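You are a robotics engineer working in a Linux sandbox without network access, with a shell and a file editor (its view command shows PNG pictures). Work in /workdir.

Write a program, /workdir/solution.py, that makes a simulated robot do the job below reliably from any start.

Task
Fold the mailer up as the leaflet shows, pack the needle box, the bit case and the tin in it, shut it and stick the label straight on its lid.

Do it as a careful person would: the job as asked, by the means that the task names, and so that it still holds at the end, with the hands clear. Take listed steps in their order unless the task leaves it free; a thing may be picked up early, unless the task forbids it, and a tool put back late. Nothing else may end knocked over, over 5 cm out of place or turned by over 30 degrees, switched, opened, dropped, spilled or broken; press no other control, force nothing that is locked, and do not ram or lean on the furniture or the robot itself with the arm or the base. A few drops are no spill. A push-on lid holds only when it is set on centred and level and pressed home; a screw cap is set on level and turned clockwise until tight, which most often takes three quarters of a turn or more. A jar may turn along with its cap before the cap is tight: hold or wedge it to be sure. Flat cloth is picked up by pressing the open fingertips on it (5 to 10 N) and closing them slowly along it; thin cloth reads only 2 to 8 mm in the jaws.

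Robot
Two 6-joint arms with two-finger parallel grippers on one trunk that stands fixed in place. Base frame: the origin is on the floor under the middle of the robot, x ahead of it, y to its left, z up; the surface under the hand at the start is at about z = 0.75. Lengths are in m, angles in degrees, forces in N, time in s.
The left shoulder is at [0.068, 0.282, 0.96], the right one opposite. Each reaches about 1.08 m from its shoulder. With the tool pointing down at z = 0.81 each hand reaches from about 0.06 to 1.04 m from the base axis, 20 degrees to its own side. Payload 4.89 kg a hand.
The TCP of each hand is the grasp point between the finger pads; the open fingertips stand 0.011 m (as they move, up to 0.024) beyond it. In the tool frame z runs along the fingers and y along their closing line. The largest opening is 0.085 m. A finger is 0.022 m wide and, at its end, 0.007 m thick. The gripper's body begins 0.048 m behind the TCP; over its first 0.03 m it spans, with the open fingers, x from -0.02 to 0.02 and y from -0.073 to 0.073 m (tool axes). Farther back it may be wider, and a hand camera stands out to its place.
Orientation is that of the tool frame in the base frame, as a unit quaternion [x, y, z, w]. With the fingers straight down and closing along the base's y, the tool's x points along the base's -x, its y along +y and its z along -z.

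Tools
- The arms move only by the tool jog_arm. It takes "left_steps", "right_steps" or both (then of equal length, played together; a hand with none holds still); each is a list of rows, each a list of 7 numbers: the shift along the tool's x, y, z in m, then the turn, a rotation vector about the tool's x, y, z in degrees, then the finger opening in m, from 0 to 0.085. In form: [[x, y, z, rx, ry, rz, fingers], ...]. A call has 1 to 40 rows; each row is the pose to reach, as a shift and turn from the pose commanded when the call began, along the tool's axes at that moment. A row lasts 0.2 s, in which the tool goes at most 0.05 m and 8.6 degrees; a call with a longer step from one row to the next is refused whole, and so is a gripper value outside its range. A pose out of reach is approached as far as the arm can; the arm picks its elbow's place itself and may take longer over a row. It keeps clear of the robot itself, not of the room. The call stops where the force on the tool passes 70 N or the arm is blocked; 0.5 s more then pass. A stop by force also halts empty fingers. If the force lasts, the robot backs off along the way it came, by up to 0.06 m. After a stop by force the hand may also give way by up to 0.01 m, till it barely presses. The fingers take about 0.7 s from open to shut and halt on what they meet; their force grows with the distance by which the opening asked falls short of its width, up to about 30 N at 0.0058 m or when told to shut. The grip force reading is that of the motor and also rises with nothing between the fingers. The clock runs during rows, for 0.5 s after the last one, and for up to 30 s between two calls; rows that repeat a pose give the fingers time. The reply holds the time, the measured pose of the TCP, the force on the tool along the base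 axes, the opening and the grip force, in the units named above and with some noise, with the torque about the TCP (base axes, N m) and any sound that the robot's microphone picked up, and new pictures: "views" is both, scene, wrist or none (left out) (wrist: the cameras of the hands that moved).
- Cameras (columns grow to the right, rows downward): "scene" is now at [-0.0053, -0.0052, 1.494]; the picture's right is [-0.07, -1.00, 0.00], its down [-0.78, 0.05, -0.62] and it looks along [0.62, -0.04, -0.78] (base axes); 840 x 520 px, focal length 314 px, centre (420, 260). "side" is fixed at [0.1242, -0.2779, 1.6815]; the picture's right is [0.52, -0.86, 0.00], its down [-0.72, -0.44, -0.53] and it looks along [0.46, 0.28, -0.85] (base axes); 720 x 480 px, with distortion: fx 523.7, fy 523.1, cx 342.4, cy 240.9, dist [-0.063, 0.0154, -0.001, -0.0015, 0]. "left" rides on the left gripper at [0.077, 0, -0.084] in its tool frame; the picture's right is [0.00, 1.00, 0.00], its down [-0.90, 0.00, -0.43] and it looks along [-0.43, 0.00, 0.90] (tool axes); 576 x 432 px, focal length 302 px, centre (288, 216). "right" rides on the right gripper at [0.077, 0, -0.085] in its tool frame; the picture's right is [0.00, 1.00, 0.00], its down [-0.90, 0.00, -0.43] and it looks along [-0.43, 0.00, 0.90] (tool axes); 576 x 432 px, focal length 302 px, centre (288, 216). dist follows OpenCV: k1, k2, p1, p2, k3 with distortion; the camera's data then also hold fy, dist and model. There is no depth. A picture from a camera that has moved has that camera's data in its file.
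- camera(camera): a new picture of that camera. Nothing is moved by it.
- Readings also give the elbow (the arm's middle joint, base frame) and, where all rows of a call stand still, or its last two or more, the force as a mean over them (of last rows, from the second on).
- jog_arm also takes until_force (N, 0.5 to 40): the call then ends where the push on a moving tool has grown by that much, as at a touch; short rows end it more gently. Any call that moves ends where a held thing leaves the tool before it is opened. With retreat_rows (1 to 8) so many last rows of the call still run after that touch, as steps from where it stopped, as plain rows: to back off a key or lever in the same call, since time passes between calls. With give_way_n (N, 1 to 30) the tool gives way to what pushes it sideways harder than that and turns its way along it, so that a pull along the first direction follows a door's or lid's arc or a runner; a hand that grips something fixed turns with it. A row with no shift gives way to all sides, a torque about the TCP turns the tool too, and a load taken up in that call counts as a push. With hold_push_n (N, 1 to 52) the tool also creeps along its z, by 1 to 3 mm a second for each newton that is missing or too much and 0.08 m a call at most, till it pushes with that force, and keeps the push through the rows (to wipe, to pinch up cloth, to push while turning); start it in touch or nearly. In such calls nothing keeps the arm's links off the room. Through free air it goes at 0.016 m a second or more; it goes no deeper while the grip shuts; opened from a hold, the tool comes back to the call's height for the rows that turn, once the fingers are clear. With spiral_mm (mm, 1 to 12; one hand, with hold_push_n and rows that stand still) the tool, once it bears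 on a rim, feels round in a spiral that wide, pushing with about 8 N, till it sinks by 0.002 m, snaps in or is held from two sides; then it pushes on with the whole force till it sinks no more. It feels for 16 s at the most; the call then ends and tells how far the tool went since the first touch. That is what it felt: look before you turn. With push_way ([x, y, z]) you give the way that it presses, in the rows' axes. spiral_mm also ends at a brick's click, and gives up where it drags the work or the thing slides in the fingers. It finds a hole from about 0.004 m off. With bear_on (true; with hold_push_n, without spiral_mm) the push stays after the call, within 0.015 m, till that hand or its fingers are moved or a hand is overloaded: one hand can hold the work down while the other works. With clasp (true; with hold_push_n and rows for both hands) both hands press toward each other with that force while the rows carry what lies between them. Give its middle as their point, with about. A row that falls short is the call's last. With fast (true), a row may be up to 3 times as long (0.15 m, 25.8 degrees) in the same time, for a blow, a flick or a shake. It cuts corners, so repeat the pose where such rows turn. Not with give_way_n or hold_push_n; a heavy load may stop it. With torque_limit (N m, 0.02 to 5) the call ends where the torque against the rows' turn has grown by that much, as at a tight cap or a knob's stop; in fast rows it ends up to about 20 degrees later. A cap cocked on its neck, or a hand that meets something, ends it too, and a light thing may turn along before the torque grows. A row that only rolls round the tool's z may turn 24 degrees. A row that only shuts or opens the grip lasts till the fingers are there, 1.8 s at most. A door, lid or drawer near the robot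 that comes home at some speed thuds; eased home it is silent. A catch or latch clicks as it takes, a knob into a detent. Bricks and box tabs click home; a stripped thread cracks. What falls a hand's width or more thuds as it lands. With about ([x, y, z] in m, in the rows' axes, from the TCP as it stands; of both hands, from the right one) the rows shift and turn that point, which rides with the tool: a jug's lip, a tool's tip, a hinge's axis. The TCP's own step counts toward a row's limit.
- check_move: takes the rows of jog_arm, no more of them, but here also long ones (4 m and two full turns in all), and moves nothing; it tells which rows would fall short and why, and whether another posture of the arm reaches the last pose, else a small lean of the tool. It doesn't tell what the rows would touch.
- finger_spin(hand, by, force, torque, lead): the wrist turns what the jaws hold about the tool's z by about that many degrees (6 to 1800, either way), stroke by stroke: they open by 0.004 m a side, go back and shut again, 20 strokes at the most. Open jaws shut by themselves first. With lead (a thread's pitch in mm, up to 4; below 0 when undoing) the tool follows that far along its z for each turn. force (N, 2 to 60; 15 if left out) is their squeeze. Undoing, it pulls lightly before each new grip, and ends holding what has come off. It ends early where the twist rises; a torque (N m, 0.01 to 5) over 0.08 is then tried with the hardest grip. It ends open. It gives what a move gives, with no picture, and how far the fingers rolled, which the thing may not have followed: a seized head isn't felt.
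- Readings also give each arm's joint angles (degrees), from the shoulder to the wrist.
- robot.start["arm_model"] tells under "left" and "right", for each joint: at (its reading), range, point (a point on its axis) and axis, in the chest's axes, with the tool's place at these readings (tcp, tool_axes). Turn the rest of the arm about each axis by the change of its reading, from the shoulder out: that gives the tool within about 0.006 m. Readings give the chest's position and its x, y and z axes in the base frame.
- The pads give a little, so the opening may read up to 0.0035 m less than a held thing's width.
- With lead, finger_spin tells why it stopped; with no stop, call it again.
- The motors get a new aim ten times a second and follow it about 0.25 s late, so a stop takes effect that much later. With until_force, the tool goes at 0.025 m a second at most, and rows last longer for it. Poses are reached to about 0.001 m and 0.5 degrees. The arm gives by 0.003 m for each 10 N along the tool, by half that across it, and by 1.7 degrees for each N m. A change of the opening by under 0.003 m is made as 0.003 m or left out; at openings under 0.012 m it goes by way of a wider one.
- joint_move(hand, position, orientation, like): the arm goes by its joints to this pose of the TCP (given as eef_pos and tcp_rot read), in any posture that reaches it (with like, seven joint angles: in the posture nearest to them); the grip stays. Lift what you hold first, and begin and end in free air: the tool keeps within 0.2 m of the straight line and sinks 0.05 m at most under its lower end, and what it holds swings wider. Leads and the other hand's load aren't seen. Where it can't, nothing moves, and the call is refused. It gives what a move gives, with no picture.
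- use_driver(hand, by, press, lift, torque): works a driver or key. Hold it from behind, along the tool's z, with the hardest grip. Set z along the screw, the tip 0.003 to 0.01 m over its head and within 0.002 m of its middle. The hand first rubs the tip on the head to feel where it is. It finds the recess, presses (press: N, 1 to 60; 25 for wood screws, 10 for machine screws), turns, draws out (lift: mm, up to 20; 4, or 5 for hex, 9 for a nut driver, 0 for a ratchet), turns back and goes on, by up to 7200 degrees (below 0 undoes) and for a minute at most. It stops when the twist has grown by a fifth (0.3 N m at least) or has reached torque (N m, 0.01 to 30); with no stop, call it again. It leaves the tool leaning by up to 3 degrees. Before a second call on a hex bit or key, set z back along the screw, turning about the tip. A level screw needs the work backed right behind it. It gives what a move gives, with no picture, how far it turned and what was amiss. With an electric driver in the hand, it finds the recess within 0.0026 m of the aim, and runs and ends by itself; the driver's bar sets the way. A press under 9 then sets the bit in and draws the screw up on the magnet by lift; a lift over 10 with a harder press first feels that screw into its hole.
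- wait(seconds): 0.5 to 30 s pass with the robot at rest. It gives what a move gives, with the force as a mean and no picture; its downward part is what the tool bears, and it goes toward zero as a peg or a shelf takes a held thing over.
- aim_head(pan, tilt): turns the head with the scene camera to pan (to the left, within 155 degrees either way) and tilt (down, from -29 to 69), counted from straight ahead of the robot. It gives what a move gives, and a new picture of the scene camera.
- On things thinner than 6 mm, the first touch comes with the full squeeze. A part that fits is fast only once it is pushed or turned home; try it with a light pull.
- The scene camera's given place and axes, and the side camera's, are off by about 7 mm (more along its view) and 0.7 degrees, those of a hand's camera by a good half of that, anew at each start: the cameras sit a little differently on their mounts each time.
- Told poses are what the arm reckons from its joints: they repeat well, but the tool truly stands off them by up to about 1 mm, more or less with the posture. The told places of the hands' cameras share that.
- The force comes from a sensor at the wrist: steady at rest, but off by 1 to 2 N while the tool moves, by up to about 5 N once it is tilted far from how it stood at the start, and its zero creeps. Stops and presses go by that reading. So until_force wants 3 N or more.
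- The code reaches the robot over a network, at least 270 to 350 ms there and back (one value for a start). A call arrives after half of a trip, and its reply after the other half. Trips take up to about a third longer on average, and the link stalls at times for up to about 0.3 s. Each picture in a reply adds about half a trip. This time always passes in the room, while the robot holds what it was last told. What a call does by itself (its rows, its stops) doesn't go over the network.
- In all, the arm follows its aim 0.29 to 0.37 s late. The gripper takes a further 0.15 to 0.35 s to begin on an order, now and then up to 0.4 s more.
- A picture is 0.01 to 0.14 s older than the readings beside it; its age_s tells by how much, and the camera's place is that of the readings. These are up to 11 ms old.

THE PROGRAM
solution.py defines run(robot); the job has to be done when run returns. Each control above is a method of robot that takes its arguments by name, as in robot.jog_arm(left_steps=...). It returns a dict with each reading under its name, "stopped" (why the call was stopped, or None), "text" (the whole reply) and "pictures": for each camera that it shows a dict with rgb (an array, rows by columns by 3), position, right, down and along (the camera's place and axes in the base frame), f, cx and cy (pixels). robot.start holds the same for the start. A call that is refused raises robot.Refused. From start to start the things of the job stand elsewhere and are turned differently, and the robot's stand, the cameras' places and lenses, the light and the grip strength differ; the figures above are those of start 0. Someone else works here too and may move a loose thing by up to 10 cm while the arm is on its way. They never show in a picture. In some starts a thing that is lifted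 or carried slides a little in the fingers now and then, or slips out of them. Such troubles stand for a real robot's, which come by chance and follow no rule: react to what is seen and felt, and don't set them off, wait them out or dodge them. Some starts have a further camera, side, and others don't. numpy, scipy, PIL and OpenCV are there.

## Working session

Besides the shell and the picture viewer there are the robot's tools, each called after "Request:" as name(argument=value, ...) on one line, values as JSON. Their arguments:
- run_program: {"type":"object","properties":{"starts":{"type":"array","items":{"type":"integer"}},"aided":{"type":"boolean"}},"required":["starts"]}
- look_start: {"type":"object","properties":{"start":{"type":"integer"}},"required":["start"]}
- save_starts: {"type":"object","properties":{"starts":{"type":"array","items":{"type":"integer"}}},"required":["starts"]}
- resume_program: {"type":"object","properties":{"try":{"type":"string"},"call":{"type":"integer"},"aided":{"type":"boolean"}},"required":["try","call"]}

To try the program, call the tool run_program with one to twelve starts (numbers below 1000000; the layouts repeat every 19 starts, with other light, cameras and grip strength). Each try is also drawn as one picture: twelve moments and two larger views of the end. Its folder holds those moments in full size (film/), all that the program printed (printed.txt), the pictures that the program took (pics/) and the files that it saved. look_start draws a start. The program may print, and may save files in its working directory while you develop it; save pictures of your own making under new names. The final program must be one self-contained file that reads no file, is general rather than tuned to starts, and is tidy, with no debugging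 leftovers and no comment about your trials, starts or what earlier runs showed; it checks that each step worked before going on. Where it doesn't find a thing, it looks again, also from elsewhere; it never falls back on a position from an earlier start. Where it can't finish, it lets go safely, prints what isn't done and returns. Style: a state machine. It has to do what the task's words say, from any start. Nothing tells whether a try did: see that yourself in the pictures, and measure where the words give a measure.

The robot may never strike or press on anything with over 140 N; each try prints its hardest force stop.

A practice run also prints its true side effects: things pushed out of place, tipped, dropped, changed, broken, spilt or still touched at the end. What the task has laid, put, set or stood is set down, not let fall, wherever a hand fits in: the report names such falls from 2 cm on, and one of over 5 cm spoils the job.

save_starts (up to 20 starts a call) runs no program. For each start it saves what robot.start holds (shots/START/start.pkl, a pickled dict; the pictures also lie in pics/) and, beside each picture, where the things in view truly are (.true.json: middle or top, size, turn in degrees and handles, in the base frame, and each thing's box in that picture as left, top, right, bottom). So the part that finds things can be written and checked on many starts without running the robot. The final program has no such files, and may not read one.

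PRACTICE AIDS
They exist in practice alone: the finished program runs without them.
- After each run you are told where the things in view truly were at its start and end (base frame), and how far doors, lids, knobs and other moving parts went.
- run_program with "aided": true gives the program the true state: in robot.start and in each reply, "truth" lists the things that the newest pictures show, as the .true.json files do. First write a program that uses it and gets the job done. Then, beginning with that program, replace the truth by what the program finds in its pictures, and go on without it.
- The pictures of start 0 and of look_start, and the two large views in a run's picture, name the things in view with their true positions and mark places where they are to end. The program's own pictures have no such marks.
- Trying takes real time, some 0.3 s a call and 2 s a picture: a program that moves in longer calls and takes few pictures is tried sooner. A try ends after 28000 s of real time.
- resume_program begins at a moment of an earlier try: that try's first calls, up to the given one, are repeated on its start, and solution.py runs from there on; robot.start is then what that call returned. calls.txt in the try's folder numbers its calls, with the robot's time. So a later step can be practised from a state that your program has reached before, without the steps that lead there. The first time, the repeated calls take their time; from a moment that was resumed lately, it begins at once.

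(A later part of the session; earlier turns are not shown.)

Request:
run_program(starts=[15,9,13,17,18,2,5,7], aided=true)

```text
start 15: the program ran to its end; ended at 735 s after 369 calls; force stops 4, the hardest at 81 N; side effects: none; picture: runs/030_start15/film.png
truly, at the start (base frame, m): mailer middle [0.632, -0.062, 0.752], turned -87.0 degrees; needle box middle [0.61, 0.32, 0.759], turned -118.0 degrees; mailer inside top [0.636, -0.061, 0.753], turned -87.0 degrees; bit case middle [0.772, 0.245, 0.758], turned 95.0 degrees; tin middle [0.741, 0.143, 0.758], turned 146.0 degrees; label middle [0.805, -0.351, 0.826], turned -92.0 degrees; mailer right inner wall middle [0.645, -0.268, 0.752], turned to -0.0 degrees (shut 90.0, open 0.0); mailer right wall top middle [0.643, -0.231, 0.752], turned to -0.0 degrees (shut 90.0, open 0.0); mailer right outer wall middle [0.641, -0.194, 0.752], turned to 0.0 degrees (shut 90.0, open 0.0); mailer right front ear middle [0.553, -0.185, 0.752], turned to 0.0 degrees (shut 90.0, open 0.0); mailer right back ear middle [0.726, -0.175, 0.752], turned to -0.0 degrees (shut 90.0, open 0.0); mailer left inner wall middle [0.62, 0.145, 0.752], turned to -0.0 degrees (shut 90.0, open 0.0); mailer front wall middle [0.545, -0.067, 0.752], turned to -0.0 degrees (shut 90.0, open 0.0); mailer left wall top middle [0.622, 0.108, 0.752], turned to -0.0 degrees (shut 90.0, open 0.0); mailer right lid wing middle [0.813, -0.163, 0.751], turned to 0.0 degrees (shut 90.0, open 0.0); mailer back wall middle [0.72, -0.056, 0.752], turned to 0.0 degrees (shut 90.0, open 0.0)
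truly, at the end (base frame, m): mailer middle [0.625, 0.119, 0.751], turned -103.0 degrees; needle box middle [0.602, 0.53, 0.759], turned -180.0 degrees; mailer inside top [0.629, 0.118, 0.753], turned -103.0 degrees; bit case middle [0.765, 0.53, 0.758], turned 180.0 degrees; tin middle [0.723, 0.62, 0.758], turned 146.0 degrees; label middle [0.805, -0.351, 0.826], turned -92.0 degrees; mailer left inner wall middle [0.658, 0.261, 0.829], turned to 70.6 degrees (shut 90.0, open 0.0); mailer left lid wing middle [0.704, 0.215, 0.872], turned to -0.4 degrees (shut 90.0, open 0.0); mailer left wall top middle [0.66, 0.27, 0.795], turned to 1.5 degrees (shut 90.0, open 0.0); mailer right lid wing middle [0.653, -0.003, 0.872], turned to 0.7 degrees (shut 90.0, open 0.0); mailer right wall top middle [0.604, 0.026, 0.82], turned to 86.3 degrees (shut 90.0, open 0.0); mailer left outer wall middle [0.653, 0.241, 0.772], turned to 37.4 degrees (shut 90.0, open 0.0); mailer left front ear middle [0.617, 0.22, 0.784], turned to 84.8 degrees (shut 90.0, open 0.0); mailer left back ear middle [0.676, 0.205, 0.784], turned to 88.2 degrees (shut 90.0, open 0.0); mailer right front ear middle [0.574, 0.033, 0.784], turned to 89.5 degrees (shut 90.0, open 0.0); mailer right outer wall middle [0.603, 0.023, 0.786], turned to 89.6 degrees (shut 90.0, open 0.0)
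truly, parts that move: mailer right inner wall turns from 90 (shut) to 0 (open) degrees: -0 at the start, -0 to 125.9 on the way, 93.1 at the end; mailer right wall top turns from 90 (shut) to 0 (open) degrees: -0 at the start, -3.1 to 87.4 on the way, 86.3 at the end; mailer right outer wall turns from 90 (shut) to 0 (open) degrees: 0 at the start, -0.1 to 90.4 on the way, 89.6 at the end; mailer right front ear turns from 90 (shut) to 0 (open) degrees: 0 at the start, -33.1 to 161.1 on the way, 89.5 at the end; mailer right back ear turns from 90 (shut) to 0 (open) degrees: -0 at the start, -13.1 to 159.1 on the way, 89.5 at the end; mailer left inner wall turns from 90 (shut) to 0 (open) degrees: -0 at the start, -0 to 115.8 on the way, 70.6 at the end; mailer front wall turns from 90 (shut) to 0 (open) degrees: -0 at the start, -0.2 to 147.4 on the way, 89.9 at the end; mailer left wall top turns from 90 (shut) to 0 (open) degrees: -0 at the start, -2.9 to 10.3 on the way, 1.5 at the end
left undone: left side

start 9: the program ran to its end; ended at 664 s after 336 calls; force stops 4, the hardest at 106 N; side effects: none; picture: runs/030_start9/film.png
truly, at the start (base frame, m): mailer middle [0.548, 0.004, 0.752], turned -56.0 degrees; needle box middle [0.679, 0.324, 0.759], turned 52.0 degrees; mailer inside top [0.552, 0.006, 0.753], turned -56.0 degrees; bit case middle [0.548, 0.419, 0.758], turned -170.0 degrees; tin middle [0.516, 0.309, 0.758], turned -60.0 degrees; label middle [0.559, -0.369, 0.826], turned -59.0 degrees; mailer right inner wall middle [0.663, -0.168, 0.752], turned to -0.0 degrees (shut 90.0, open 0.0); label feeder middle [0.612, -0.338, 0.787], turned -59.0 degrees; mailer right wall top middle [0.643, -0.137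, 0.752], turned to -0.0 degrees (shut 90.0, open 0.0); mailer right outer wall middle [0.622, -0.106, 0.752], turned to 0.0 degrees (shut 90.0, open 0.0); mailer right front ear middle [0.543, -0.143, 0.752], turned to 0.0 degrees (shut 90.0, open 0.0); mailer right back ear middle [0.686, -0.047, 0.752], turned to -0.0 degrees (shut 90.0, open 0.0); mailer right lid wing middle [0.756, 0.008, 0.751], turned to 0.0 degrees (shut 90.0, open 0.0); mailer front wall middle [0.475, -0.045, 0.752], turned to -0.0 degrees (shut 90.0, open 0.0); mailer back wall middle [0.622, 0.053, 0.752], turned to 0.0 degrees (shut 90.0, open 0.0); mailer left lid wing middle [0.631, 0.194, 0.751], turned to 0.0 degrees (shut 90.0, open 0.0)
truly, at the end (base frame, m): mailer middle [0.516, 0.128, 0.751], turned -99.0 degrees; needle box middle [0.679, 0.53, 0.759], turned 0.0 degrees; mailer inside top [0.52, 0.128, 0.753], turned -99.0 degrees; bit case middle [0.541, 0.529, 0.758], turned -180.0 degrees; tin middle [0.488, 0.619, 0.758], turned -63.0 degrees; label middle [0.559, -0.369, 0.826], turned -59.0 degrees; mailer right inner wall middle [0.494, -0.004, 0.826], turned to 79.9 degrees (shut 90.0, open 0.0); mailer right wall top middle [0.491, -0.023, 0.797], turned to 9.4 degrees (shut 90.0, open 0.0); mailer right lid wing middle [0.559, 0.008, 0.871], turned to 0.2 degrees (shut 90.0, open 0.0); mailer left lid wing middle [0.596, 0.229, 0.871], turned to 0.3 degrees (shut 90.0, open 0.0); mailer right outer wall middle [0.496, 0.005, 0.773], turned to 39.1 degrees (shut 90.0, open 0.0); mailer right front ear middle [0.47, 0.042, 0.785], turned to 95.0 degrees (shut 90.0, open 0.0); mailer left inner wall middle [0.55, 0.332, 0.752], turned to 0.3 degrees (shut 90.0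, open 0.0); mailer right back ear middle [0.532, 0.026, 0.785], turned to 81.3 degrees (shut 90.0, open 0.0); mailer left wall top middle [0.544, 0.296, 0.752], turned to 0.4 degrees (shut 90.0, open 0.0); mailer left front ear middle [0.501, 0.227, 0.785], turned to 90.7 degrees (shut 90.0, open 0.0)
truly, parts that move: mailer right inner wall turns from 90 (shut) to 0 (open) degrees: -0 at the start, -0 to 139.1 on the way, 79.9 at the end; mailer right wall top turns from 90 (shut) to 0 (open) degrees: -0 at the start, -3.1 to 18.6 on the way, 9.4 at the end; mailer right outer wall turns from 90 (shut) to 0 (open) degrees: 0 at the start, 0 to 90.4 on the way, 39.1 at the end; mailer right front ear turns from 90 (shut) to 0 (open) degrees: 0 at the start, -34.8 to 163.3 on the way, 95 at the end; mailer right back ear turns from 90 (shut) to 0 (open) degrees: -0 at the start, -11.6 to 157.1 on the way, 81.3 at the end; mailer right lid wing turns from 90 (shut) to 0 (open) degrees: 0 at the start, 0 to 1.3 on the way, 0.2 at the end; mailer front wall turns from 90 (shut) to 0 (open) degrees: -0 at the start, -0 to 147.7 on the way, 87.2 at the end; mailer back wall turns from 90 (shut) to 0 (open) degrees: 0 at the start, -0.1 to 146.9 on the way, 86.5 at the end
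left undone: right side

start 13: the program ran to its end; ended at 778 s after 394 calls; force stops 4, the hardest at 84 N; side effects: none; picture: runs/030_start13/film.png
truly, at the start (base frame, m): mailer middle [0.49, -0.159, 0.752], turned -126.0 degrees; needle box middle [0.393, 0.087, 0.759], turned 7.0 degrees; mailer inside top [0.493, -0.162, 0.753], turned -126.0 degrees; bit case middle [0.557, 0.31, 0.758], turned -174.0 degrees; tin middle [0.641, 0.129, 0.758], turned 26.0 degrees; label middle [0.438, -0.462, 0.826], turned -98.0 degrees; mailer left inner wall middle [0.612, 0.007, 0.752], turned to -0.0 degrees (shut 90.0, open 0.0); mailer left front ear middle [0.491, -0.012, 0.752], turned to 0.0 degrees (shut 90.0, open 0.0); mailer left wall top middle [0.591, -0.022, 0.752], turned to -0.0 degrees (shut 90.0, open 0.0); label feeder middle [0.498, -0.47, 0.787], turned -98.0 degrees; mailer left outer wall middle [0.568, -0.052, 0.752], turned to 0.0 degrees (shut 90.0, open 0.0); mailer right lid wing middle [0.564, -0.353, 0.751], turned to 0.0 degrees (shut 90.0, open 0.0); mailer right back ear middle [0.489, -0.306, 0.752], turned to -0.0 degrees (shut 90.0, open 0.0); mailer tuck flap middle [0.697, -0.312, 0.751], turned to 0.0 degrees (shut 90.0, open 0.0); mailer lid middle [0.631, -0.263, 0.751], turned to 0.0 degrees (shut 90.0, open 0.0); mailer left back ear middle [0.63, -0.115, 0.752], turned to -0.0 degrees (shut 90.0, open 0.0)
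truly, at the end (base frame, m): mailer middle [0.476, 0.113, 0.751], turned -106.0 degrees; needle box middle [0.43, 0.53, 0.759], turned 0.0 degrees; mailer inside top [0.48, 0.112, 0.753], turned -106.0 degrees; bit case middle [0.56, 0.531, 0.758], turned -180.0 degrees; tin middle [0.676, 0.531, 0.758], turned 27.0 degrees; label middle [0.438, -0.462, 0.826], turned -98.0 degrees; mailer left inner wall middle [0.516, 0.252, 0.832], turned to 67.6 degrees (shut 90.0, open 0.0); mailer left lid wing middle [0.56, 0.206, 0.872], turned to 0.3 degrees (shut 90.0, open 0.0); mailer left wall top middle [0.518, 0.26, 0.798], turned to 1.5 degrees (shut 90.0, open 0.0); mailer right lid wing middle [0.498, -0.01, 0.872], turned to 0.8 degrees (shut 90.0, open 0.0); mailer right wall top middle [0.45, 0.022, 0.82], turned to 86.9 degrees (shut 90.0, open 0.0); mailer left outer wall middle [0.51, 0.233, 0.774], turned to 40.2 degrees (shut 90.0, open 0.0); mailer left front ear middle [0.473, 0.214, 0.784], turned to 87.9 degrees (shut 90.0, open 0.0); mailer left back ear middle [0.532, 0.198, 0.784], turned to 84.7 degrees (shut 90.0, open 0.0); mailer right front ear middle [0.421, 0.03, 0.784], turned to 89.5 degrees (shut 90.0, open 0.0); mailer right outer wall middle [0.449, 0.019, 0.786], turned to 89.6 degrees (shut 90.0, open 0.0)
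truly, parts that move: mailer left inner wall turns from 90 (shut) to 0 (open) degrees: -0 at the start, -0 to 114.4 on the way, 67.6 at the end; mailer left front ear turns from 90 (shut) to 0 (open) degrees: 0 at the start, -25.1 to 161.8 on the way, 87.9 at the end; mailer left wall top turns from 90 (shut) to 0 (open) degrees: -0 at the start, -3 to 10.4 on the way, 1.5 at the end; mailer left outer wall turns from 90 (shut) to 0 (open) degrees: 0 at the start, -0.1 to 77.6 on the way, 40.2 at the end; mailer right lid wing turns from 90 (shut) to 0 (open) degrees: 0 at the start, 0 to 2.6 on the way, 0.8 at the end; mailer right back ear turns from 90 (shut) to 0 (open) degrees: -0 at the start, -12.3 to 158.3 on the way, 89.5 at the end; mailer tuck flap turns from 90 (shut) to 0 (open) degrees: 0 at the start, 0 to 0 on the way, 0 at the end; mailer lid turns from 90 (shut) to 0 (open) degrees: 0 at the start, -0.1 to 0.2 on the way, -0 at the end
left undone: left side

start 17: the program ran to its end; ended at 776 s after 382 calls; force stops 4, the hardest at 96 N; side effects: none; picture: runs/030_start17/film.png
truly, at the start (base frame, m): mailer middle [0.494, 0.116, 0.752], turned -78.0 degrees; needle box middle [0.751, 0.43, 0.759], turned -173.0 degrees; mailer inside top [0.498, 0.117, 0.753], turned -78.0 degrees; bit case middle [0.56, 0.533, 0.758], turned -155.0 degrees; tin middle [0.462, 0.463, 0.758], turned -170.0 degrees; label middle [0.594, -0.172, 0.826], turned -122.0 degrees; mailer right wall top middle [0.53, -0.05, 0.752], turned to -0.0 degrees (shut 90.0, open 0.0); mailer right outer wall middle [0.522, -0.014, 0.752], turned to 0.0 degrees (shut 90.0, open 0.0); mailer right inner wall middle [0.537, -0.086, 0.752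], turned to -0.0 degrees (shut 90.0, open 0.0); mailer right back ear middle [0.604, 0.018, 0.752], turned to -0.0 degrees (shut 90.0, open 0.0); mailer right front ear middle [0.434, -0.018, 0.752], turned to 0.0 degrees (shut 90.0, open 0.0); label feeder middle [0.646, -0.204, 0.787], turned -122.0 degrees; mailer right lid wing middle [0.688, 0.043, 0.751], turned to 0.0 degrees (shut 90.0, open 0.0); mailer back wall middle [0.581, 0.134, 0.752], turned to 0.0 degrees (shut 90.0, open 0.0); mailer left inner wall middle [0.451, 0.318, 0.752], turned to -0.0 degrees (shut 90.0, open 0.0); mailer front wall middle [0.409, 0.098, 0.752], turned to -0.0 degrees (shut 90.0, open 0.0)
truly, at the end (base frame, m): mailer middle [0.517, 0.175, 0.751], turned -94.0 degrees; needle box middle [0.745, 0.584, 0.759], turned -180.0 degrees; mailer inside top [0.521, 0.175, 0.753], turned -94.0 degrees; bit case middle [0.476, 0.582, 0.758], turned -180.0 degrees; tin middle [0.593, 0.582, 0.758], turned -170.0 degrees; label middle [0.594, -0.172, 0.826], turned -122.0 degrees; mailer left inner wall middle [0.527, 0.332, 0.821], turned to 70.4 degrees (shut 90.0, open 0.0); mailer left lid wing middle [0.583, 0.283, 0.872], turned to 0.2 degrees (shut 90.0, open 0.0); mailer right lid wing middle [0.568, 0.06, 0.872], turned to 0.6 degrees (shut 90.0, open 0.0); mailer left wall top middle [0.527, 0.335, 0.787], turned to 1.2 degrees (shut 90.0, open 0.0); mailer right wall top middle [0.511, 0.08, 0.82], turned to 84.3 degrees (shut 90.0, open 0.0); mailer left front ear middle [0.493, 0.273, 0.785], turned to 86.3 degrees (shut 90.0, open 0.0); mailer left outer wall middle [0.525, 0.303, 0.768], turned to 29.5 degrees (shut 90.0, open 0.0); mailer right front ear middle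 [0.48, 0.082, 0.785], turned to 89.5 degrees (shut 90.0, open 0.0); mailer right outer wall middle [0.511, 0.077, 0.786], turned to 89.6 degrees (shut 90.0, open 0.0); mailer right inner wall middle [0.511, 0.084, 0.787], turned to 95.0 degrees (shut 90.0, open 0.0)
truly, parts that move: mailer right wall top turns from 90 (shut) to 0 (open) degrees: -0 at the start, -3.2 to 86.2 on the way, 84.3 at the end; mailer right outer wall turns from 90 (shut) to 0 (open) degrees: 0 at the start, -0.1 to 90.5 on the way, 89.6 at the end; mailer right inner wall turns from 90 (shut) to 0 (open) degrees: -0 at the start, -0 to 127.4 on the way, 95 at the end; mailer right back ear turns from 90 (shut) to 0 (open) degrees: -0 at the start, -13.2 to 157.5 on the way, 89.5 at the end; mailer right front ear turns from 90 (shut) to 0 (open) degrees: 0 at the start, -33 to 162.6 on the way, 89.5 at the end; mailer right lid wing turns from 90 (shut) to 0 (open) degrees: 0 at the start, 0 to 1.2 on the way, 0.6 at the end; mailer back wall turns from 90 (shut) to 0 (open) degrees: 0 at the start, -0.1 to 148.3 on the way, 87.8 at the end; mailer left inner wall turns from 90 (shut) to 0 (open) degrees: -0 at the start, -0 to 116.6 on the way, 70.4 at the end
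left undone: left side

start 18: the program ran to its end; ended at 1116 s after 594 calls; force stops 0; side effects: none; picture: runs/030_start18/film.png
truly, at the start (base frame, m): mailer middle [0.627, -0.001, 0.752], turned -72.0 degrees; needle box middle [0.577, 0.328, 0.759], turned -3.0 degrees; mailer inside top [0.631, 0.0, 0.753], turned -72.0 degrees; bit case middle [0.691, 0.206, 0.758], turned -102.0 degrees; tin middle [0.806, 0.316, 0.758], turned 1.0 degrees; label middle [0.501, -0.318, 0.826], turned -118.0 degrees; label feeder middle [0.555, -0.347, 0.787], turned -118.0 degrees; mailer right front ear middle [0.582, -0.141, 0.752], turned to 0.0 degrees (shut 90.0, open 0.0); mailer left inner wall middle [0.563, 0.195, 0.752], turned to -0.0 degrees (shut 90.0, open 0.0); mailer right outer wall middle [0.668, -0.127, 0.752], turned to 0.0 degrees (shut 90.0, open 0.0); mailer right wall top middle [0.68, -0.163, 0.752], turned to -0.0 degrees (shut 90.0, open 0.0); mailer front wall middle [0.544, -0.028, 0.752], turned to -0.0 degrees (shut 90.0, open 0.0); mailer right inner wall middle [0.691, -0.197, 0.752], turned to -0.0 degrees (shut 90.0, open 0.0); mailer left wall top middle [0.575, 0.16, 0.752], turned to -0.0 degrees (shut 90.0, open 0.0); mailer left outer wall middle [0.586, 0.125, 0.752], turned to 0.0 degrees (shut 90.0, open 0.0); mailer right back ear middle [0.746, -0.087, 0.752], turned to -0.0 degrees (shut 90.0, open 0.0)
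truly, at the end (base frame, m): mailer middle [0.575, 0.123, 0.751], turned -100.0 degrees; needle box middle [0.586, 0.176, 0.762], turned -10.0 degrees; mailer inside top [0.579, 0.122, 0.753], turned -100.0 degrees; bit case middle [0.567, 0.064, 0.761], turned 169.0 degrees; tin middle [0.574, 0.119, 0.761], turned -9.0 degrees; label middle [0.485, -0.311, 0.75], turned -120.0 degrees; mailer left wall top middle [0.592, 0.217, 0.82], turned to 88.8 degrees (shut 90.0, open 0.0); mailer right wall top middle [0.558, 0.029, 0.82], turned to 84.6 degrees (shut 90.0, open 0.0); mailer left front ear middle [0.562, 0.222, 0.784], turned to 89.5 degrees (shut 90.0, open 0.0); mailer left outer wall middle [0.592, 0.22, 0.786], turned to 89.6 degrees (shut 90.0, open 0.0); mailer right front ear middle [0.528, 0.035, 0.784], turned to 90.0 degrees (shut 90.0, open 0.0); mailer right outer wall middle [0.557, 0.026, 0.786], turned to 89.6 degrees (shut 90.0, open 0.0); mailer left inner wall middle [0.591, 0.213, 0.786], turned to 90.6 degrees (shut 90.0, open 0.0); mailer left lid wing middle [0.592, 0.206, 0.792], turned to 94.9 degrees (shut 90.0, open 0.0); mailer right inner wall middle [0.559, 0.033, 0.787], turned to 94.8 degrees (shut 90.0, open 0.0); mailer right lid wing middle [0.561, 0.038, 0.792], turned to 93.2 degrees (shut 90.0, open 0.0)
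truly, parts that move: mailer right front ear turns from 90 (shut) to 0 (open) degrees: 0 at the start, -35 to 162.1 on the way, 90 at the end; mailer left inner wall turns from 90 (shut) to 0 (open) degrees: -0 at the start, -0 to 129.1 on the way, 90.6 at the end; mailer right outer wall turns from 90 (shut) to 0 (open) degrees: 0 at the start, 0 to 90.4 on the way, 89.6 at the end; mailer right wall top turns from 90 (shut) to 0 (open) degrees: -0 at the start, -3 to 86 on the way, 84.6 at the end; mailer front wall turns from 90 (shut) to 0 (open) degrees: -0 at the start, -0 to 147.2 on the way, 89.3 at the end; mailer right inner wall turns from 90 (shut) to 0 (open) degrees: -0 at the start, -0 to 127.8 on the way, 94.8 at the end; mailer left wall top turns from 90 (shut) to 0 (open) degrees: -0 at the start, -2.9 to 90.5 on the way, 88.8 at the end; mailer left outer wall turns from 90 (shut) to 0 (open) degrees: 0 at the start, 0 to 90.4 on the way, 89.6 at the end
left undone: label

start 2: the program ran to its end; ended at 733 s after 369 calls; force stops 4, the hardest at 85 N; side effects: none; picture: runs/030_start2/film.png
truly, at the start (base frame, m): mailer middle [0.743, 0.028, 0.752], turned -99.0 degrees; needle box middle [0.906, 0.268, 0.759], turned 163.0 degrees; mailer inside top [0.747, 0.028, 0.753], turned -99.0 degrees; bit case middle [0.766, 0.399, 0.758], turned 46.0 degrees; tin middle [0.659, 0.423, 0.758], turned 56.0 degrees; label middle [0.767, -0.277, 0.826], turned -59.0 degrees; mailer left inner wall middle [0.774, 0.232, 0.752], turned to -0.0 degrees (shut 90.0, open 0.0); mailer right front ear middle [0.639, -0.076, 0.752], turned to 0.0 degrees (shut 90.0, open 0.0); mailer left wall top middle [0.768, 0.196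, 0.752], turned to -0.0 degrees (shut 90.0, open 0.0); mailer left front ear middle [0.675, 0.159, 0.752], turned to 0.0 degrees (shut 90.0, open 0.0); mailer left outer wall middle [0.763, 0.159, 0.752], turned to 0.0 degrees (shut 90.0, open 0.0); mailer front wall middle [0.656, 0.041, 0.752], turned to -0.0 degrees (shut 90.0, open 0.0); mailer right outer wall middle [0.723, -0.103, 0.752], turned to 0.0 degrees (shut 90.0, open 0.0); mailer right wall top middle [0.717, -0.14, 0.752], turned to -0.0 degrees (shut 90.0, open 0.0); mailer right inner wall middle [0.711, -0.176, 0.752], turned to -0.0 degrees (shut 90.0, open 0.0); mailer left back ear middle [0.846, 0.133, 0.752], turned to -0.0 degrees (shut 90.0, open 0.0)
truly, at the end (base frame, m): mailer middle [0.679, 0.125, 0.751], turned -108.0 degrees; needle box middle [0.795, 0.53, 0.759], turned 180.0 degrees; mailer inside top [0.683, 0.124, 0.753], turned -108.0 degrees; bit case middle [0.696, 0.53, 0.758], turned 1.0 degrees; tin middle [0.612, 0.592, 0.758], turned 56.0 degrees; label middle [0.767, -0.277, 0.826], turned -59.0 degrees; mailer left inner wall middle [0.724, 0.265, 0.83], turned to 68.6 degrees (shut 90.0, open 0.0); mailer left wall top middle [0.727, 0.272, 0.796], turned to 1.5 degrees (shut 90.0, open 0.0); mailer left lid wing middle [0.767, 0.215, 0.872], turned to 0.2 degrees (shut 90.0, open 0.0); mailer right lid wing middle [0.698, 0.001, 0.872], turned to 0.9 degrees (shut 90.0, open 0.0); mailer right wall top middle [0.65, 0.035, 0.82], turned to 85.8 degrees (shut 90.0, open 0.0); mailer left front ear middle [0.679, 0.226, 0.785], turned to 88.6 degrees (shut 90.0, open 0.0); mailer left outer wall middle [0.718, 0.245, 0.773], turned to 38.0 degrees (shut 90.0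, open 0.0); mailer left back ear middle [0.739, 0.209, 0.785], turned to 83.4 degrees (shut 90.0, open 0.0); mailer right front ear middle [0.62, 0.044, 0.785], turned to 89.5 degrees (shut 90.0, open 0.0); mailer right outer wall middle [0.649, 0.032, 0.786], turned to 89.6 degrees (shut 90.0, open 0.0)
truly, parts that move: mailer left inner wall turns from 90 (shut) to 0 (open) degrees: -0 at the start, -0 to 115.4 on the way, 68.6 at the end; mailer right front ear turns from 90 (shut) to 0 (open) degrees: 0 at the start, -34.7 to 163.1 on the way, 89.5 at the end; mailer left wall top turns from 90 (shut) to 0 (open) degrees: -0 at the start, -3 to 10.5 on the way, 1.5 at the end; mailer left front ear turns from 90 (shut) to 0 (open) degrees: 0 at the start, -27 to 161.4 on the way, 88.6 at the end; mailer left outer wall turns from 90 (shut) to 0 (open) degrees: 0 at the start, 0 to 77.4 on the way, 38 at the end; mailer front wall turns from 90 (shut) to 0 (open) degrees: -0 at the start, -0 to 147.7 on the way, 88 at the end; mailer right outer wall turns from 90 (shut) to 0 (open) degrees: 0 at the start, 0 to 90.5 on the way, 89.6 at the end; mailer right wall top turns from 90 (shut) to 0 (open) degrees: -0 at the start, -3.1 to 87.6 on the way, 85.8 at the end
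left undone: left side

start 5: the program ran to its end; ended at 536 s after 268 calls; force stops 0; side effects: none; picture: runs/030_start5/film.png
truly, at the start (base frame, m): mailer middle [0.612, 0.031, 0.752], turned -99.0 degrees; needle box middle [0.771, 0.245, 0.759], turned -131.0 degrees; mailer inside top [0.616, 0.03, 0.753], turned -99.0 degrees; bit case middle [0.559, 0.278, 0.758], turned -16.0 degrees; tin middle [0.497, 0.196, 0.758], turned 141.0 degrees; label middle [0.511, -0.314, 0.826], turned -120.0 degrees; mailer right inner wall middle [0.58, -0.173, 0.752], turned to -0.0 degrees (shut 90.0, open 0.0); mailer right wall top middle [0.586, -0.137, 0.752], turned to -0.0 degrees (shut 90.0, open 0.0); label feeder middle [0.564, -0.344, 0.787], turned -120.0 degrees; mailer right outer wall middle [0.592, -0.1, 0.752], turned to 0.0 degrees (shut 90.0, open 0.0); mailer right back ear middle [0.679, -0.1, 0.752], turned to -0.0 degrees (shut 90.0, open 0.0); mailer right front ear middle [0.508, -0.073, 0.752], turned to 0.0 degrees (shut 90.0, open 0.0); mailer right lid wing middle [0.767, -0.107, 0.751], turned to 0.0 degrees (shut 90.0, open 0.0); mailer left inner wall middle [0.643, 0.235, 0.752], turned to -0.0 degrees (shut 90.0, open 0.0); mailer back wall middle [0.699, 0.017, 0.752], turned to 0.0 degrees (shut 90.0, open 0.0); mailer front wall middle [0.525, 0.044, 0.752], turned to -0.0 degrees (shut 90.0, open 0.0)
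truly, at the end (base frame, m): mailer middle [0.563, 0.125, 0.751], turned -105.0 degrees; needle box middle [0.765, 0.531, 0.759], turned -180.0 degrees; mailer inside top [0.567, 0.124, 0.753], turned -105.0 degrees; bit case middle [0.556, 0.53, 0.758], turned 0.0 degrees; tin middle [0.674, 0.59, 0.758], turned 141.0 degrees; label middle [0.511, -0.313, 0.825], turned -120.0 degrees; mailer right lid wing middle [0.591, 0.001, 0.872], turned to 1.0 degrees (shut 90.0, open 0.0); mailer left lid wing middle [0.652, 0.217, 0.871], turned to 0.3 degrees (shut 90.0, open 0.0); mailer right inner wall middle [0.508, -0.074, 0.752], turned to 0.0 degrees (shut 90.0, open 0.0); mailer left inner wall middle [0.618, 0.324, 0.753], turned to 0.4 degrees (shut 90.0, open 0.0); mailer left front ear middle [0.552, 0.227, 0.789], turned to 90.5 degrees (shut 90.0, open 0.0); mailer right front ear middle [0.502, 0.047, 0.789], turned to 96.9 degrees (shut 90.0, open 0.0); mailer right wall top middle [0.518, -0.039, 0.752], turned to 0.2 degrees (shut 90.0, open 0.0); mailer left wall top middle [0.609, 0.289, 0.752], turned to 0.6 degrees (shut 90.0, open 0.0); mailer right back ear middle [0.59, -0.005, 0.784], turned to -12.5 degrees (shut 90.0, open 0.0); mailer right outer wall middle [0.528, -0.003, 0.752], turned to 0.0 degrees (shut 90.0, open 0.0)
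truly, parts that move: mailer right inner wall turns from 90 (shut) to 0 (open) degrees: -0 at the start, -0 to 0.3 on the way, 0 at the end; mailer right wall top turns from 90 (shut) to 0 (open) degrees: -0 at the start, -0 to 0.5 on the way, 0.2 at the end; mailer right outer wall turns from 90 (shut) to 0 (open) degrees: 0 at the start, 0 to 3.2 on the way, 0 at the end; mailer right back ear turns from 90 (shut) to 0 (open) degrees: -0 at the start, -12.7 to 2.9 on the way, -12.5 at the end; mailer right front ear turns from 90 (shut) to 0 (open) degrees: 0 at the start, -33.9 to 161.9 on the way, 96.9 at the end; mailer right lid wing turns from 90 (shut) to 0 (open) degrees: 0 at the start, 0 to 1.4 on the way, 1 at the end; mailer left inner wall turns from 90 (shut) to 0 (open) degrees: -0 at the start, -0.1 to 0.5 on the way, 0.4 at the end; mailer back wall turns from 90 (shut) to 0 (open) degrees: 0 at the start, -0.1 to 147.5 on the way, 86.8 at the end
left undone: right ears

start 7: the program ran to its end; ended at 796 s after 393 calls; force stops 3, the hardest at 82 N; side effects: none; picture: runs/030_start7/film.png
truly, at the start (base frame, m): mailer middle [0.683, -0.043, 0.752], turned -55.0 degrees; needle box middle [0.702, 0.312, 0.759], turned 121.0 degrees; mailer inside top [0.686, -0.041, 0.753], turned -55.0 degrees; bit case middle [0.601, 0.312, 0.758], turned 110.0 degrees; tin middle [0.516, 0.227, 0.758], turned 168.0 degrees; label middle [0.697, -0.46, 0.826], turned -84.0 degrees; mailer right front ear middle [0.68, -0.19, 0.752], turned to 0.0 degrees (shut 90.0, open 0.0); mailer left inner wall middle [0.564, 0.126, 0.752], turned to -0.0 degrees (shut 90.0, open 0.0); mailer front wall middle [0.611, -0.094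, 0.752], turned to -0.0 degrees (shut 90.0, open 0.0); mailer right outer wall middle [0.759, -0.152, 0.752], turned to 0.0 degrees (shut 90.0, open 0.0); mailer left wall top middle [0.585, 0.096, 0.752], turned to -0.0 degrees (shut 90.0, open 0.0); mailer right wall top middle [0.781, -0.182, 0.752], turned to -0.0 degrees (shut 90.0, open 0.0); mailer right inner wall middle [0.802, -0.212, 0.752], turned to -0.0 degrees (shut 90.0, open 0.0); mailer left outer wall middle [0.607, 0.065, 0.752], turned to 0.0 degrees (shut 90.0, open 0.0); mailer left back ear middle [0.685, 0.104, 0.752], turned to -0.0 degrees (shut 90.0, open 0.0); mailer right back ear middle [0.822, -0.091, 0.752], turned to -0.0 degrees (shut 90.0, open 0.0)
truly, at the end (base frame, m): mailer middle [0.576, 0.114, 0.751], turned -104.0 degrees; needle box middle [0.685, 0.531, 0.759], turned 180.0 degrees; mailer inside top [0.58, 0.113, 0.753], turned -104.0 degrees; bit case middle [0.585, 0.53, 0.758], turned 180.0 degrees; tin middle [0.515, 0.619, 0.758], turned 167.0 degrees; label middle [0.697, -0.46, 0.826], turned -84.0 degrees; mailer left lid wing middle [0.658, 0.21, 0.872], turned to 0.3 degrees (shut 90.0, open 0.0); mailer right lid wing middle [0.605, -0.008, 0.872], turned to 0.8 degrees (shut 90.0, open 0.0); mailer left inner wall middle [0.612, 0.266, 0.798], turned to 92.8 degrees (shut 90.0, open 0.0); mailer right wall top middle [0.553, 0.022, 0.82], turned to 85.7 degrees (shut 90.0, open 0.0); mailer left wall top middle [0.615, 0.278, 0.767], turned to 12.6 degrees (shut 90.0, open 0.0); mailer left front ear middle [0.568, 0.212, 0.784], turned to 94.2 degrees (shut 90.0, open 0.0); mailer right front ear middle [0.524, 0.029, 0.784], turned to 89.5 degrees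 (shut 90.0, open 0.0); mailer right outer wall middle [0.553, 0.019, 0.786], turned to 89.6 degrees (shut 90.0, open 0.0); mailer left outer wall middle [0.607, 0.242, 0.759], turned to 12.1 degrees (shut 90.0, open 0.0); mailer right inner wall middle [0.554, 0.026, 0.787], turned to 93.7 degrees (shut 90.0, open 0.0)
truly, parts that move: mailer right front ear turns from 90 (shut) to 0 (open) degrees: 0 at the start, -34.2 to 160.6 on the way, 89.5 at the end; mailer left inner wall turns from 90 (shut) to 0 (open) degrees: -0 at the start, -0 to 154.9 on the way, 92.8 at the end; mailer front wall turns from 90 (shut) to 0 (open) degrees: -0 at the start, -0 to 147.8 on the way, 89.7 at the end; mailer right outer wall turns from 90 (shut) to 0 (open) degrees: 0 at the start, -0.1 to 90.4 on the way, 89.6 at the end; mailer left wall top turns from 90 (shut) to 0 (open) degrees: -0 at the start, -3 to 12.6 on the way, 12.6 at the end; mailer right wall top turns from 90 (shut) to 0 (open) degrees: -0 at the start, -3.1 to 87.2 on the way, 85.7 at the end; mailer right inner wall turns from 90 (shut) to 0 (open) degrees: -0 at the start, -0 to 126.9 on the way, 93.7 at the end; mailer left outer wall turns from 90 (shut) to 0 (open) degrees: 0 at the start, 0 to 77.9 on the way, 12.1 at the end
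left undone: left side
```

```bash
cd /workdir; cat runs/030_start18/log.txt | cut -c1-190 | sed -n '20,400p' | grep -v "peck.*g1[0-9]$"
```

```text
[100|60] STATE square
[102|62] sight 0.99 err -0.1 0.2 -0.3
[105|66] sight 0.98 err -0.2 0.1 -0.3
[109|68] sight 0.99 err -0.3 0.0 -0.4
[113|70] to slide l[-161,76,0] F[-1,-2,5] g0
[122|72] slid r[155,-70,0] F[3,0,2] g0 M[4,2,0]
[126|78] sight 0.99 err 0.0 0.4 -0.2
[126|78] STATE front wall
[126|81] sight 0.99 err 0.0 0.4 -0.2
[137|85] sight 0.99 err -0.3 0.1 -0.1
[153|89] pried -0.5 r[95,-82,45] F[-2,-7,21] g0 RFE=100
[158|92] to seize r[140,-109,51] F[-2,2,-2] g36 RFE=52
[186|101] wall over r[110,-35,23] F[-1,0,1] g4 M[-1,3,0] RFE=-35 ROW=4 RBE=4 FW=147 LFE=-25 STOP:stopped in row 1 (left hand): the held thing left the tool; the comman
[197|109] sight 0.98 err -0.0 -0.1 -0.0 LFE=-11 RFE=6 ROW=1 RBE=1
[197|109] sight 0.98 err -0.1 -0.0 -0.1
[197|109] gauge ('wall', -1) 88
[197|109] STATE back wall
[197|112] sight 0.98 err -0.1 -0.0 -0.1
[209|116] sight 0.96 err -0.0 0.1 0.0 FW=87
[226|121] pried -0.1 l[-95,81,45] F[1,-4,21] g0 LBE=100
[234|124] to seize l[-139,108,51] F[0,0,-3] g36 LBE=52
[263|133] wall over l[-110,36,23] F[1,3,-1] g3 M[0,-4,-1] LBE=-35 LOW=4 BW=147 STOP:stopped in row 1 (right hand): the held thing left the tool; the comma
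[275|141] sight 0.95 err -0.3 0.3 -0.1 RBE=-12 LBE=6
[275|141] sight 0.93 err -0.3 0.3 -0.1
[275|141] gauge ('wall', 1) 88
[275|141] STATE left ears
[275|144] sight 0.93 err -0.3 0.3 -0.1
[285|148] sight 0.93 err -0.1 0.4 -0.4 BW=86
[301|152] ear over l[-64,-35,20] F[-1,2,-4] g0 LFE=162 LOW=0 FW=77
[318|158] ear over l[-64,33,19] F[-1,1,-4] g0 LBE=158 LFE=94 BW=77
[325|162] to seize l[-96,-45,90] F[1,1,-1] g26 LBE=91
[340|170] to seize l[-95,21,91] F[1,1,-1] g26 FW=88 LFE=91
[359|180] STATE right ears
[359|183] sight 0.96 err -0.4 0.3 0.1 STOP:stopped in row 1 (right hand): the held thing left the tool; the comma
[368|188] sight 0.99 err -0.2 -0.5 -0.4 BW=87
[386|192] ear over r[63,-35,19] F[0,1,-3] g0 RFE=162 FW=77
Could not fold the right ears in: stopped in row 22 (right hand): the arm was blocked (forearm on something outside); the commanded pose is now the measured one
[399|197] trouble l[-42,-3,2] F[-3,-8,41] g23 RBE=113 RFE=94 BW=80 STOP:stopped in row 22 (right hand): the arm was blocked (forearm on someth
[409|202] STATE right ears
[409|205] sight 0.87 err -0.2 0.3 -0.0 RBE=61 STOP:stopped in row 1 (left hand): the held thing left the tool; the comman
[418|209] sight 0.94 err -0.2 -0.3 -0.2 BW=77
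[434|214] ear over r[63,-35,19] F[0,1,-2] g0 RFE=162
Could not fold the right ears in: the right hand does not get to its place
[442|219] trouble l[-41,-2,3] F[-4,-5,38] g21 M[-1,3,2] RLW=6
[450|224] STATE right ears
[450|227] sight 0.85 err -0.5 -0.1 -0.6 RLW=0 RFE=96 STOP:stopped in row 1 (left hand): the held thing left the tool; the comman
[458|231] sight 0.92 err -0.1 -0.7 -0.2
[476|236] ear over r[63,-33,19] F[0,1,-3] g0 RFE=161
[493|243] ear over r[61,33,16] F[-1,0,-2] g0 M[-1,3,1] RBE=154 RFE=96
[502|248] to seize r[95,-44,90] F[-1,0,0] g26 M[-1,3,1] RBE=89
[517|257] to seize r[95,22,89] F[-1,0,0] g26 M[-1,3,1] FW=84 RFE=89
[536|267] STATE right side
[536|270] sight 0.99 err -0.3 0.2 0.1 STOP:stopped in row 1 (left hand): the held thing left the tool; the comman
[544|274] sight 0.99 err -0.1 -0.6 -0.5 BW=87
[561|279] pried -0.2 r[170,0,61] F[1,1,7] g0 RIW=95 RWT=4
[566|282] to seize r[230,0,67] F[-1,0,-2] g46 RIW=50 RWT=-0
[581|289] side let go r[190,0,127] F[-1,0,-2] g36 RIW=30
[590|293] rolled 85 r[81,0,70] F[0,0,0] g60 RIW=82 RWT=8 ROW=85
[595|295] rolled r[92,0,28] F[-2,-1,7] g16 RIW=126 ROW=90 RWT=43
[612|303] peck 98.5 r[97,29,11] F[-2,-3,19] g16 RIW=94 RWT=86 FW=88 LBE=90 click, click
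[624|313] sight 0.96 err 0.2 -1.0 -0.1 STOP:stopped in row 1 (left hand): the held thing left the tool; the comman
[624|313] sight 0.96 err -0.0 -1.0 -0.1
[624|313] gauge ('outer', 1) 90
[624|313] STATE left side
[624|316] sight 0.96 err -0.0 -1.0 -0.1
[634|320] sight 0.95 err -0.0 -0.3 -0.6
[650|324] pried -0.0 l[-171,0,62] F[0,0,8] g0 LIW=96 LWT=4
[655|327] to seize l[-230,0,67] F[0,1,-3] g46 M[-1,1,1] LIW=50 LWT=0
[670|334] side let go l[-190,-1,127] F[0,0,-2] g36 M[-1,1,1] LIW=30
[679|338] rolled 85 l[-82,-1,70] F[-1,1,0] g60 M[-1,1,1] LIW=86 LWT=9 LOW=81
[684|340] rolled l[-93,0,29] F[2,-2,8] g17 M[-1,2,1] LIW=128 LOW=90 LWT=40
[689|343] peck 95.0 l[-94,29,13] F[4,-2,27] g18 M[-1,2,1]
[691|344] peck 95.7 l[-96,29,13] F[1,-2,27] g18 M[-1,2,1]
[694|345] peck 96.4 l[-97,29,14] F[1,-3,26] g17 M[-1,2,1]
[696|346] peck 97.1 l[-97,29,14] F[0,-3,27] g17 M[-1,2,1]
[698|347] peck 97.8 l[-98,29,14] F[1,-3,26] g17 M[-1,2,1]
[701|348] peck 98.5 l[-99,29,13] F[1,-3,26] g17 M[-1,2,1]
[703|349] peck 99.2 l[-100,29,14] F[0,-3,27] g17 M[-1,2,1]
[706|350] peck 99.9 l[-100,29,11] F[4,-3,23] g17 M[-2,4,0] LIW=90 LWT=90 click, click
[716|360] sight 0.89 err 0.1 -0.3 0.1 STOP:stopped in row 1 (right hand): the held thing left the tool; the comma
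[716|360] sight 0.93 err 0.2 -0.3 0.0
[716|360] gauge ('outer', -1) 90
[716|360] STATE needles
[716|363] sight 0.92 err 0.3 -0.3 0.0
[724|367] saw needle box err [1,1,0] BW=89
[726|369] saw needle box err [1,1,0]
[741|375] set needle box l[-23,4,10] F[0,1,1] g44
[748|380] inside needle box at [-23,4,0] err [2,1,0]
[759|386] inside needle box at [-53,5,0] err [3,0,-1]
[762|387] STATE bits
[762|390] sight 0.91 err 0.5 -0.5 0.1
[768|394] saw bit case err [0,1,-1]
[770|396] saw bit case err [0,2,0]
[784|402] set bit case l[26,5,10] F[0,0,0] g36
[791|407] inside bit case at [26,5,0] err [1,0,0]
[802|413] inside bit case at [57,4,0] err [2,0,1]
[805|414] STATE tin
[805|417] sight 0.91 err 0.5 -0.6 0.0
[812|421] saw tin err [2,1,0]
[814|423] saw tin err [3,1,0]
[829|429] set tin l[4,5,16] F[0,0,0] g51
[836|435] inside tin at [3,3,-34] err [2,1,0]
[840|436] STATE right wing
[840|439] sight 0.87 err 0.4 -0.6 0.0
[847|443] sight 0.91 err 0.4 -1.1 -0.5
[872|454] sight 0.89 err 0.0 -0.5 0.1 RLW=93
[872|454] sight 0.90 err 0.0 -0.5 0.1
[872|454] gauge ('wing', 1) 90
[872|454] STATE left wing
[872|457] sight 0.90 err 0.0 -0.4 0.1
[881|461] sight 0.89 err -0.1 -0.4 -0.2
[908|473] sight 0.91 err 0.3 -0.7 0.1 LLW=95
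[908|473] sight 0.91 err 0.3 -0.7 0.1
[908|473] gauge ('wing', -1) 95
[908|473] STATE flap
[908|476] sight 0.91 err 0.3 -0.7 0.1
[916|480] sight 0.88 err 0.2 -0.5 0.2
[933|484] flap over l[0,-7,157] F[0,-1,0] g0 TF=22
[945|493] sight 0.90 err 0.0 -0.6 0.1 STOP:stopped in row 1 (right hand): the held thing left the tool; the comma
[945|493] sight 0.91 err 0.0 -0.6 0.1
[945|493] gauge flap 25
Could not fold the tuck flap: the flap has sprung back
[945|493] trouble l[-225,-43,190] F[-1,0,-1] g0
[948|495] STATE flap
[948|498] sight 0.90 err 0.2 -0.7 0.2
[955|502] sight 0.87 err 0.2 -0.4 -0.3
[969|505] flap over l[0,-9,159] F[1,-1,3] g0 TF=105 L=8
[980|514] sight 0.81 err 0.2 -0.3 -0.7 STOP:stopped in row 1 (right hand): the held thing left the tool; the comma
[980|514] sight 0.77 err 0.2 -0.3 -0.7
[980|514] gauge flap 100
[980|514] STATE lid
[980|517] sight 0.77 err 0.2 -0.4 -0.7
[988|521] sight 0.71 err 0.2 -0.2 -0.2 L=2 TF=55
[1004|526] lid let go l[-1,17,195] F[-1,0,-1] g0 L=30
[1015|531] flap in l[0,-17,120] F[0,-4,2] g32 TF=113 L=50 STOP:stopped in row 17 (left hand): the held thing left the tool; the comma
[1018|533] lid 68 l[0,-34,89] F[0,-1,0] g32 TF=104 L=71
[1038|537] lid home l[0,-54,66] F[-2,1,9] g63 TF=88 L=92
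[1047|545] sight 0.91 err 0.3 -0.3 -0.6 STOP:stopped in row 1 (right hand): the held thing left the tool; the comma
[1047|545] sight 0.90 err 0.3 -0.4 -0.6
[1047|545] gauge lid 94
[1047|545] STATE label
[1047|548] sight 0.91 err 0.3 -0.3 -0.6
[1054|551] saw label NONE true [443,-8,0] 180
[1058|554] label on lid NONE true [443,-8,0] 180
Could not lay the label on the lid: the label is not on the feeder
[1062|556] trouble l[-457,-160,247] F[0,0,0] g85
[1066|558] STATE label
[1066|561] sight 0.91 err 0.5 -0.4 -0.5
[1070|563] saw label NONE true [443,-8,0] 180
[1073|565] label on lid NONE true [443,-8,0] 180
Could not lay the label on the lid: the label is not on the feeder
[1076|567] trouble l[-455,-161,250] F[0,0,0] g85
[1081|569] STATE label
[1081|572] sight 0.91 err 0.3 -0.4 -0.6
[1085|574] saw label NONE true [443,-8,0] 180
[1090|577] label on lid NONE true [443,-8,0] 180
Could not lay the label on the lid: the label is not on the feeder
[1094|579] trouble l[-455,-160,251] F[0,-1,0] g85
[1099|581] STATE label
[1099|584] sight 0.92 err 0.3 -0.4 -0.6
[1104|587] saw label NONE true [443,-8,0] 180
[1108|590] label on lid NONE true [443,-8,0] 180
Could not lay the label on the lid: the label is not on the feeder
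[1111|592] trouble l[-457,-161,249] F[0,0,0] g85
END label
```

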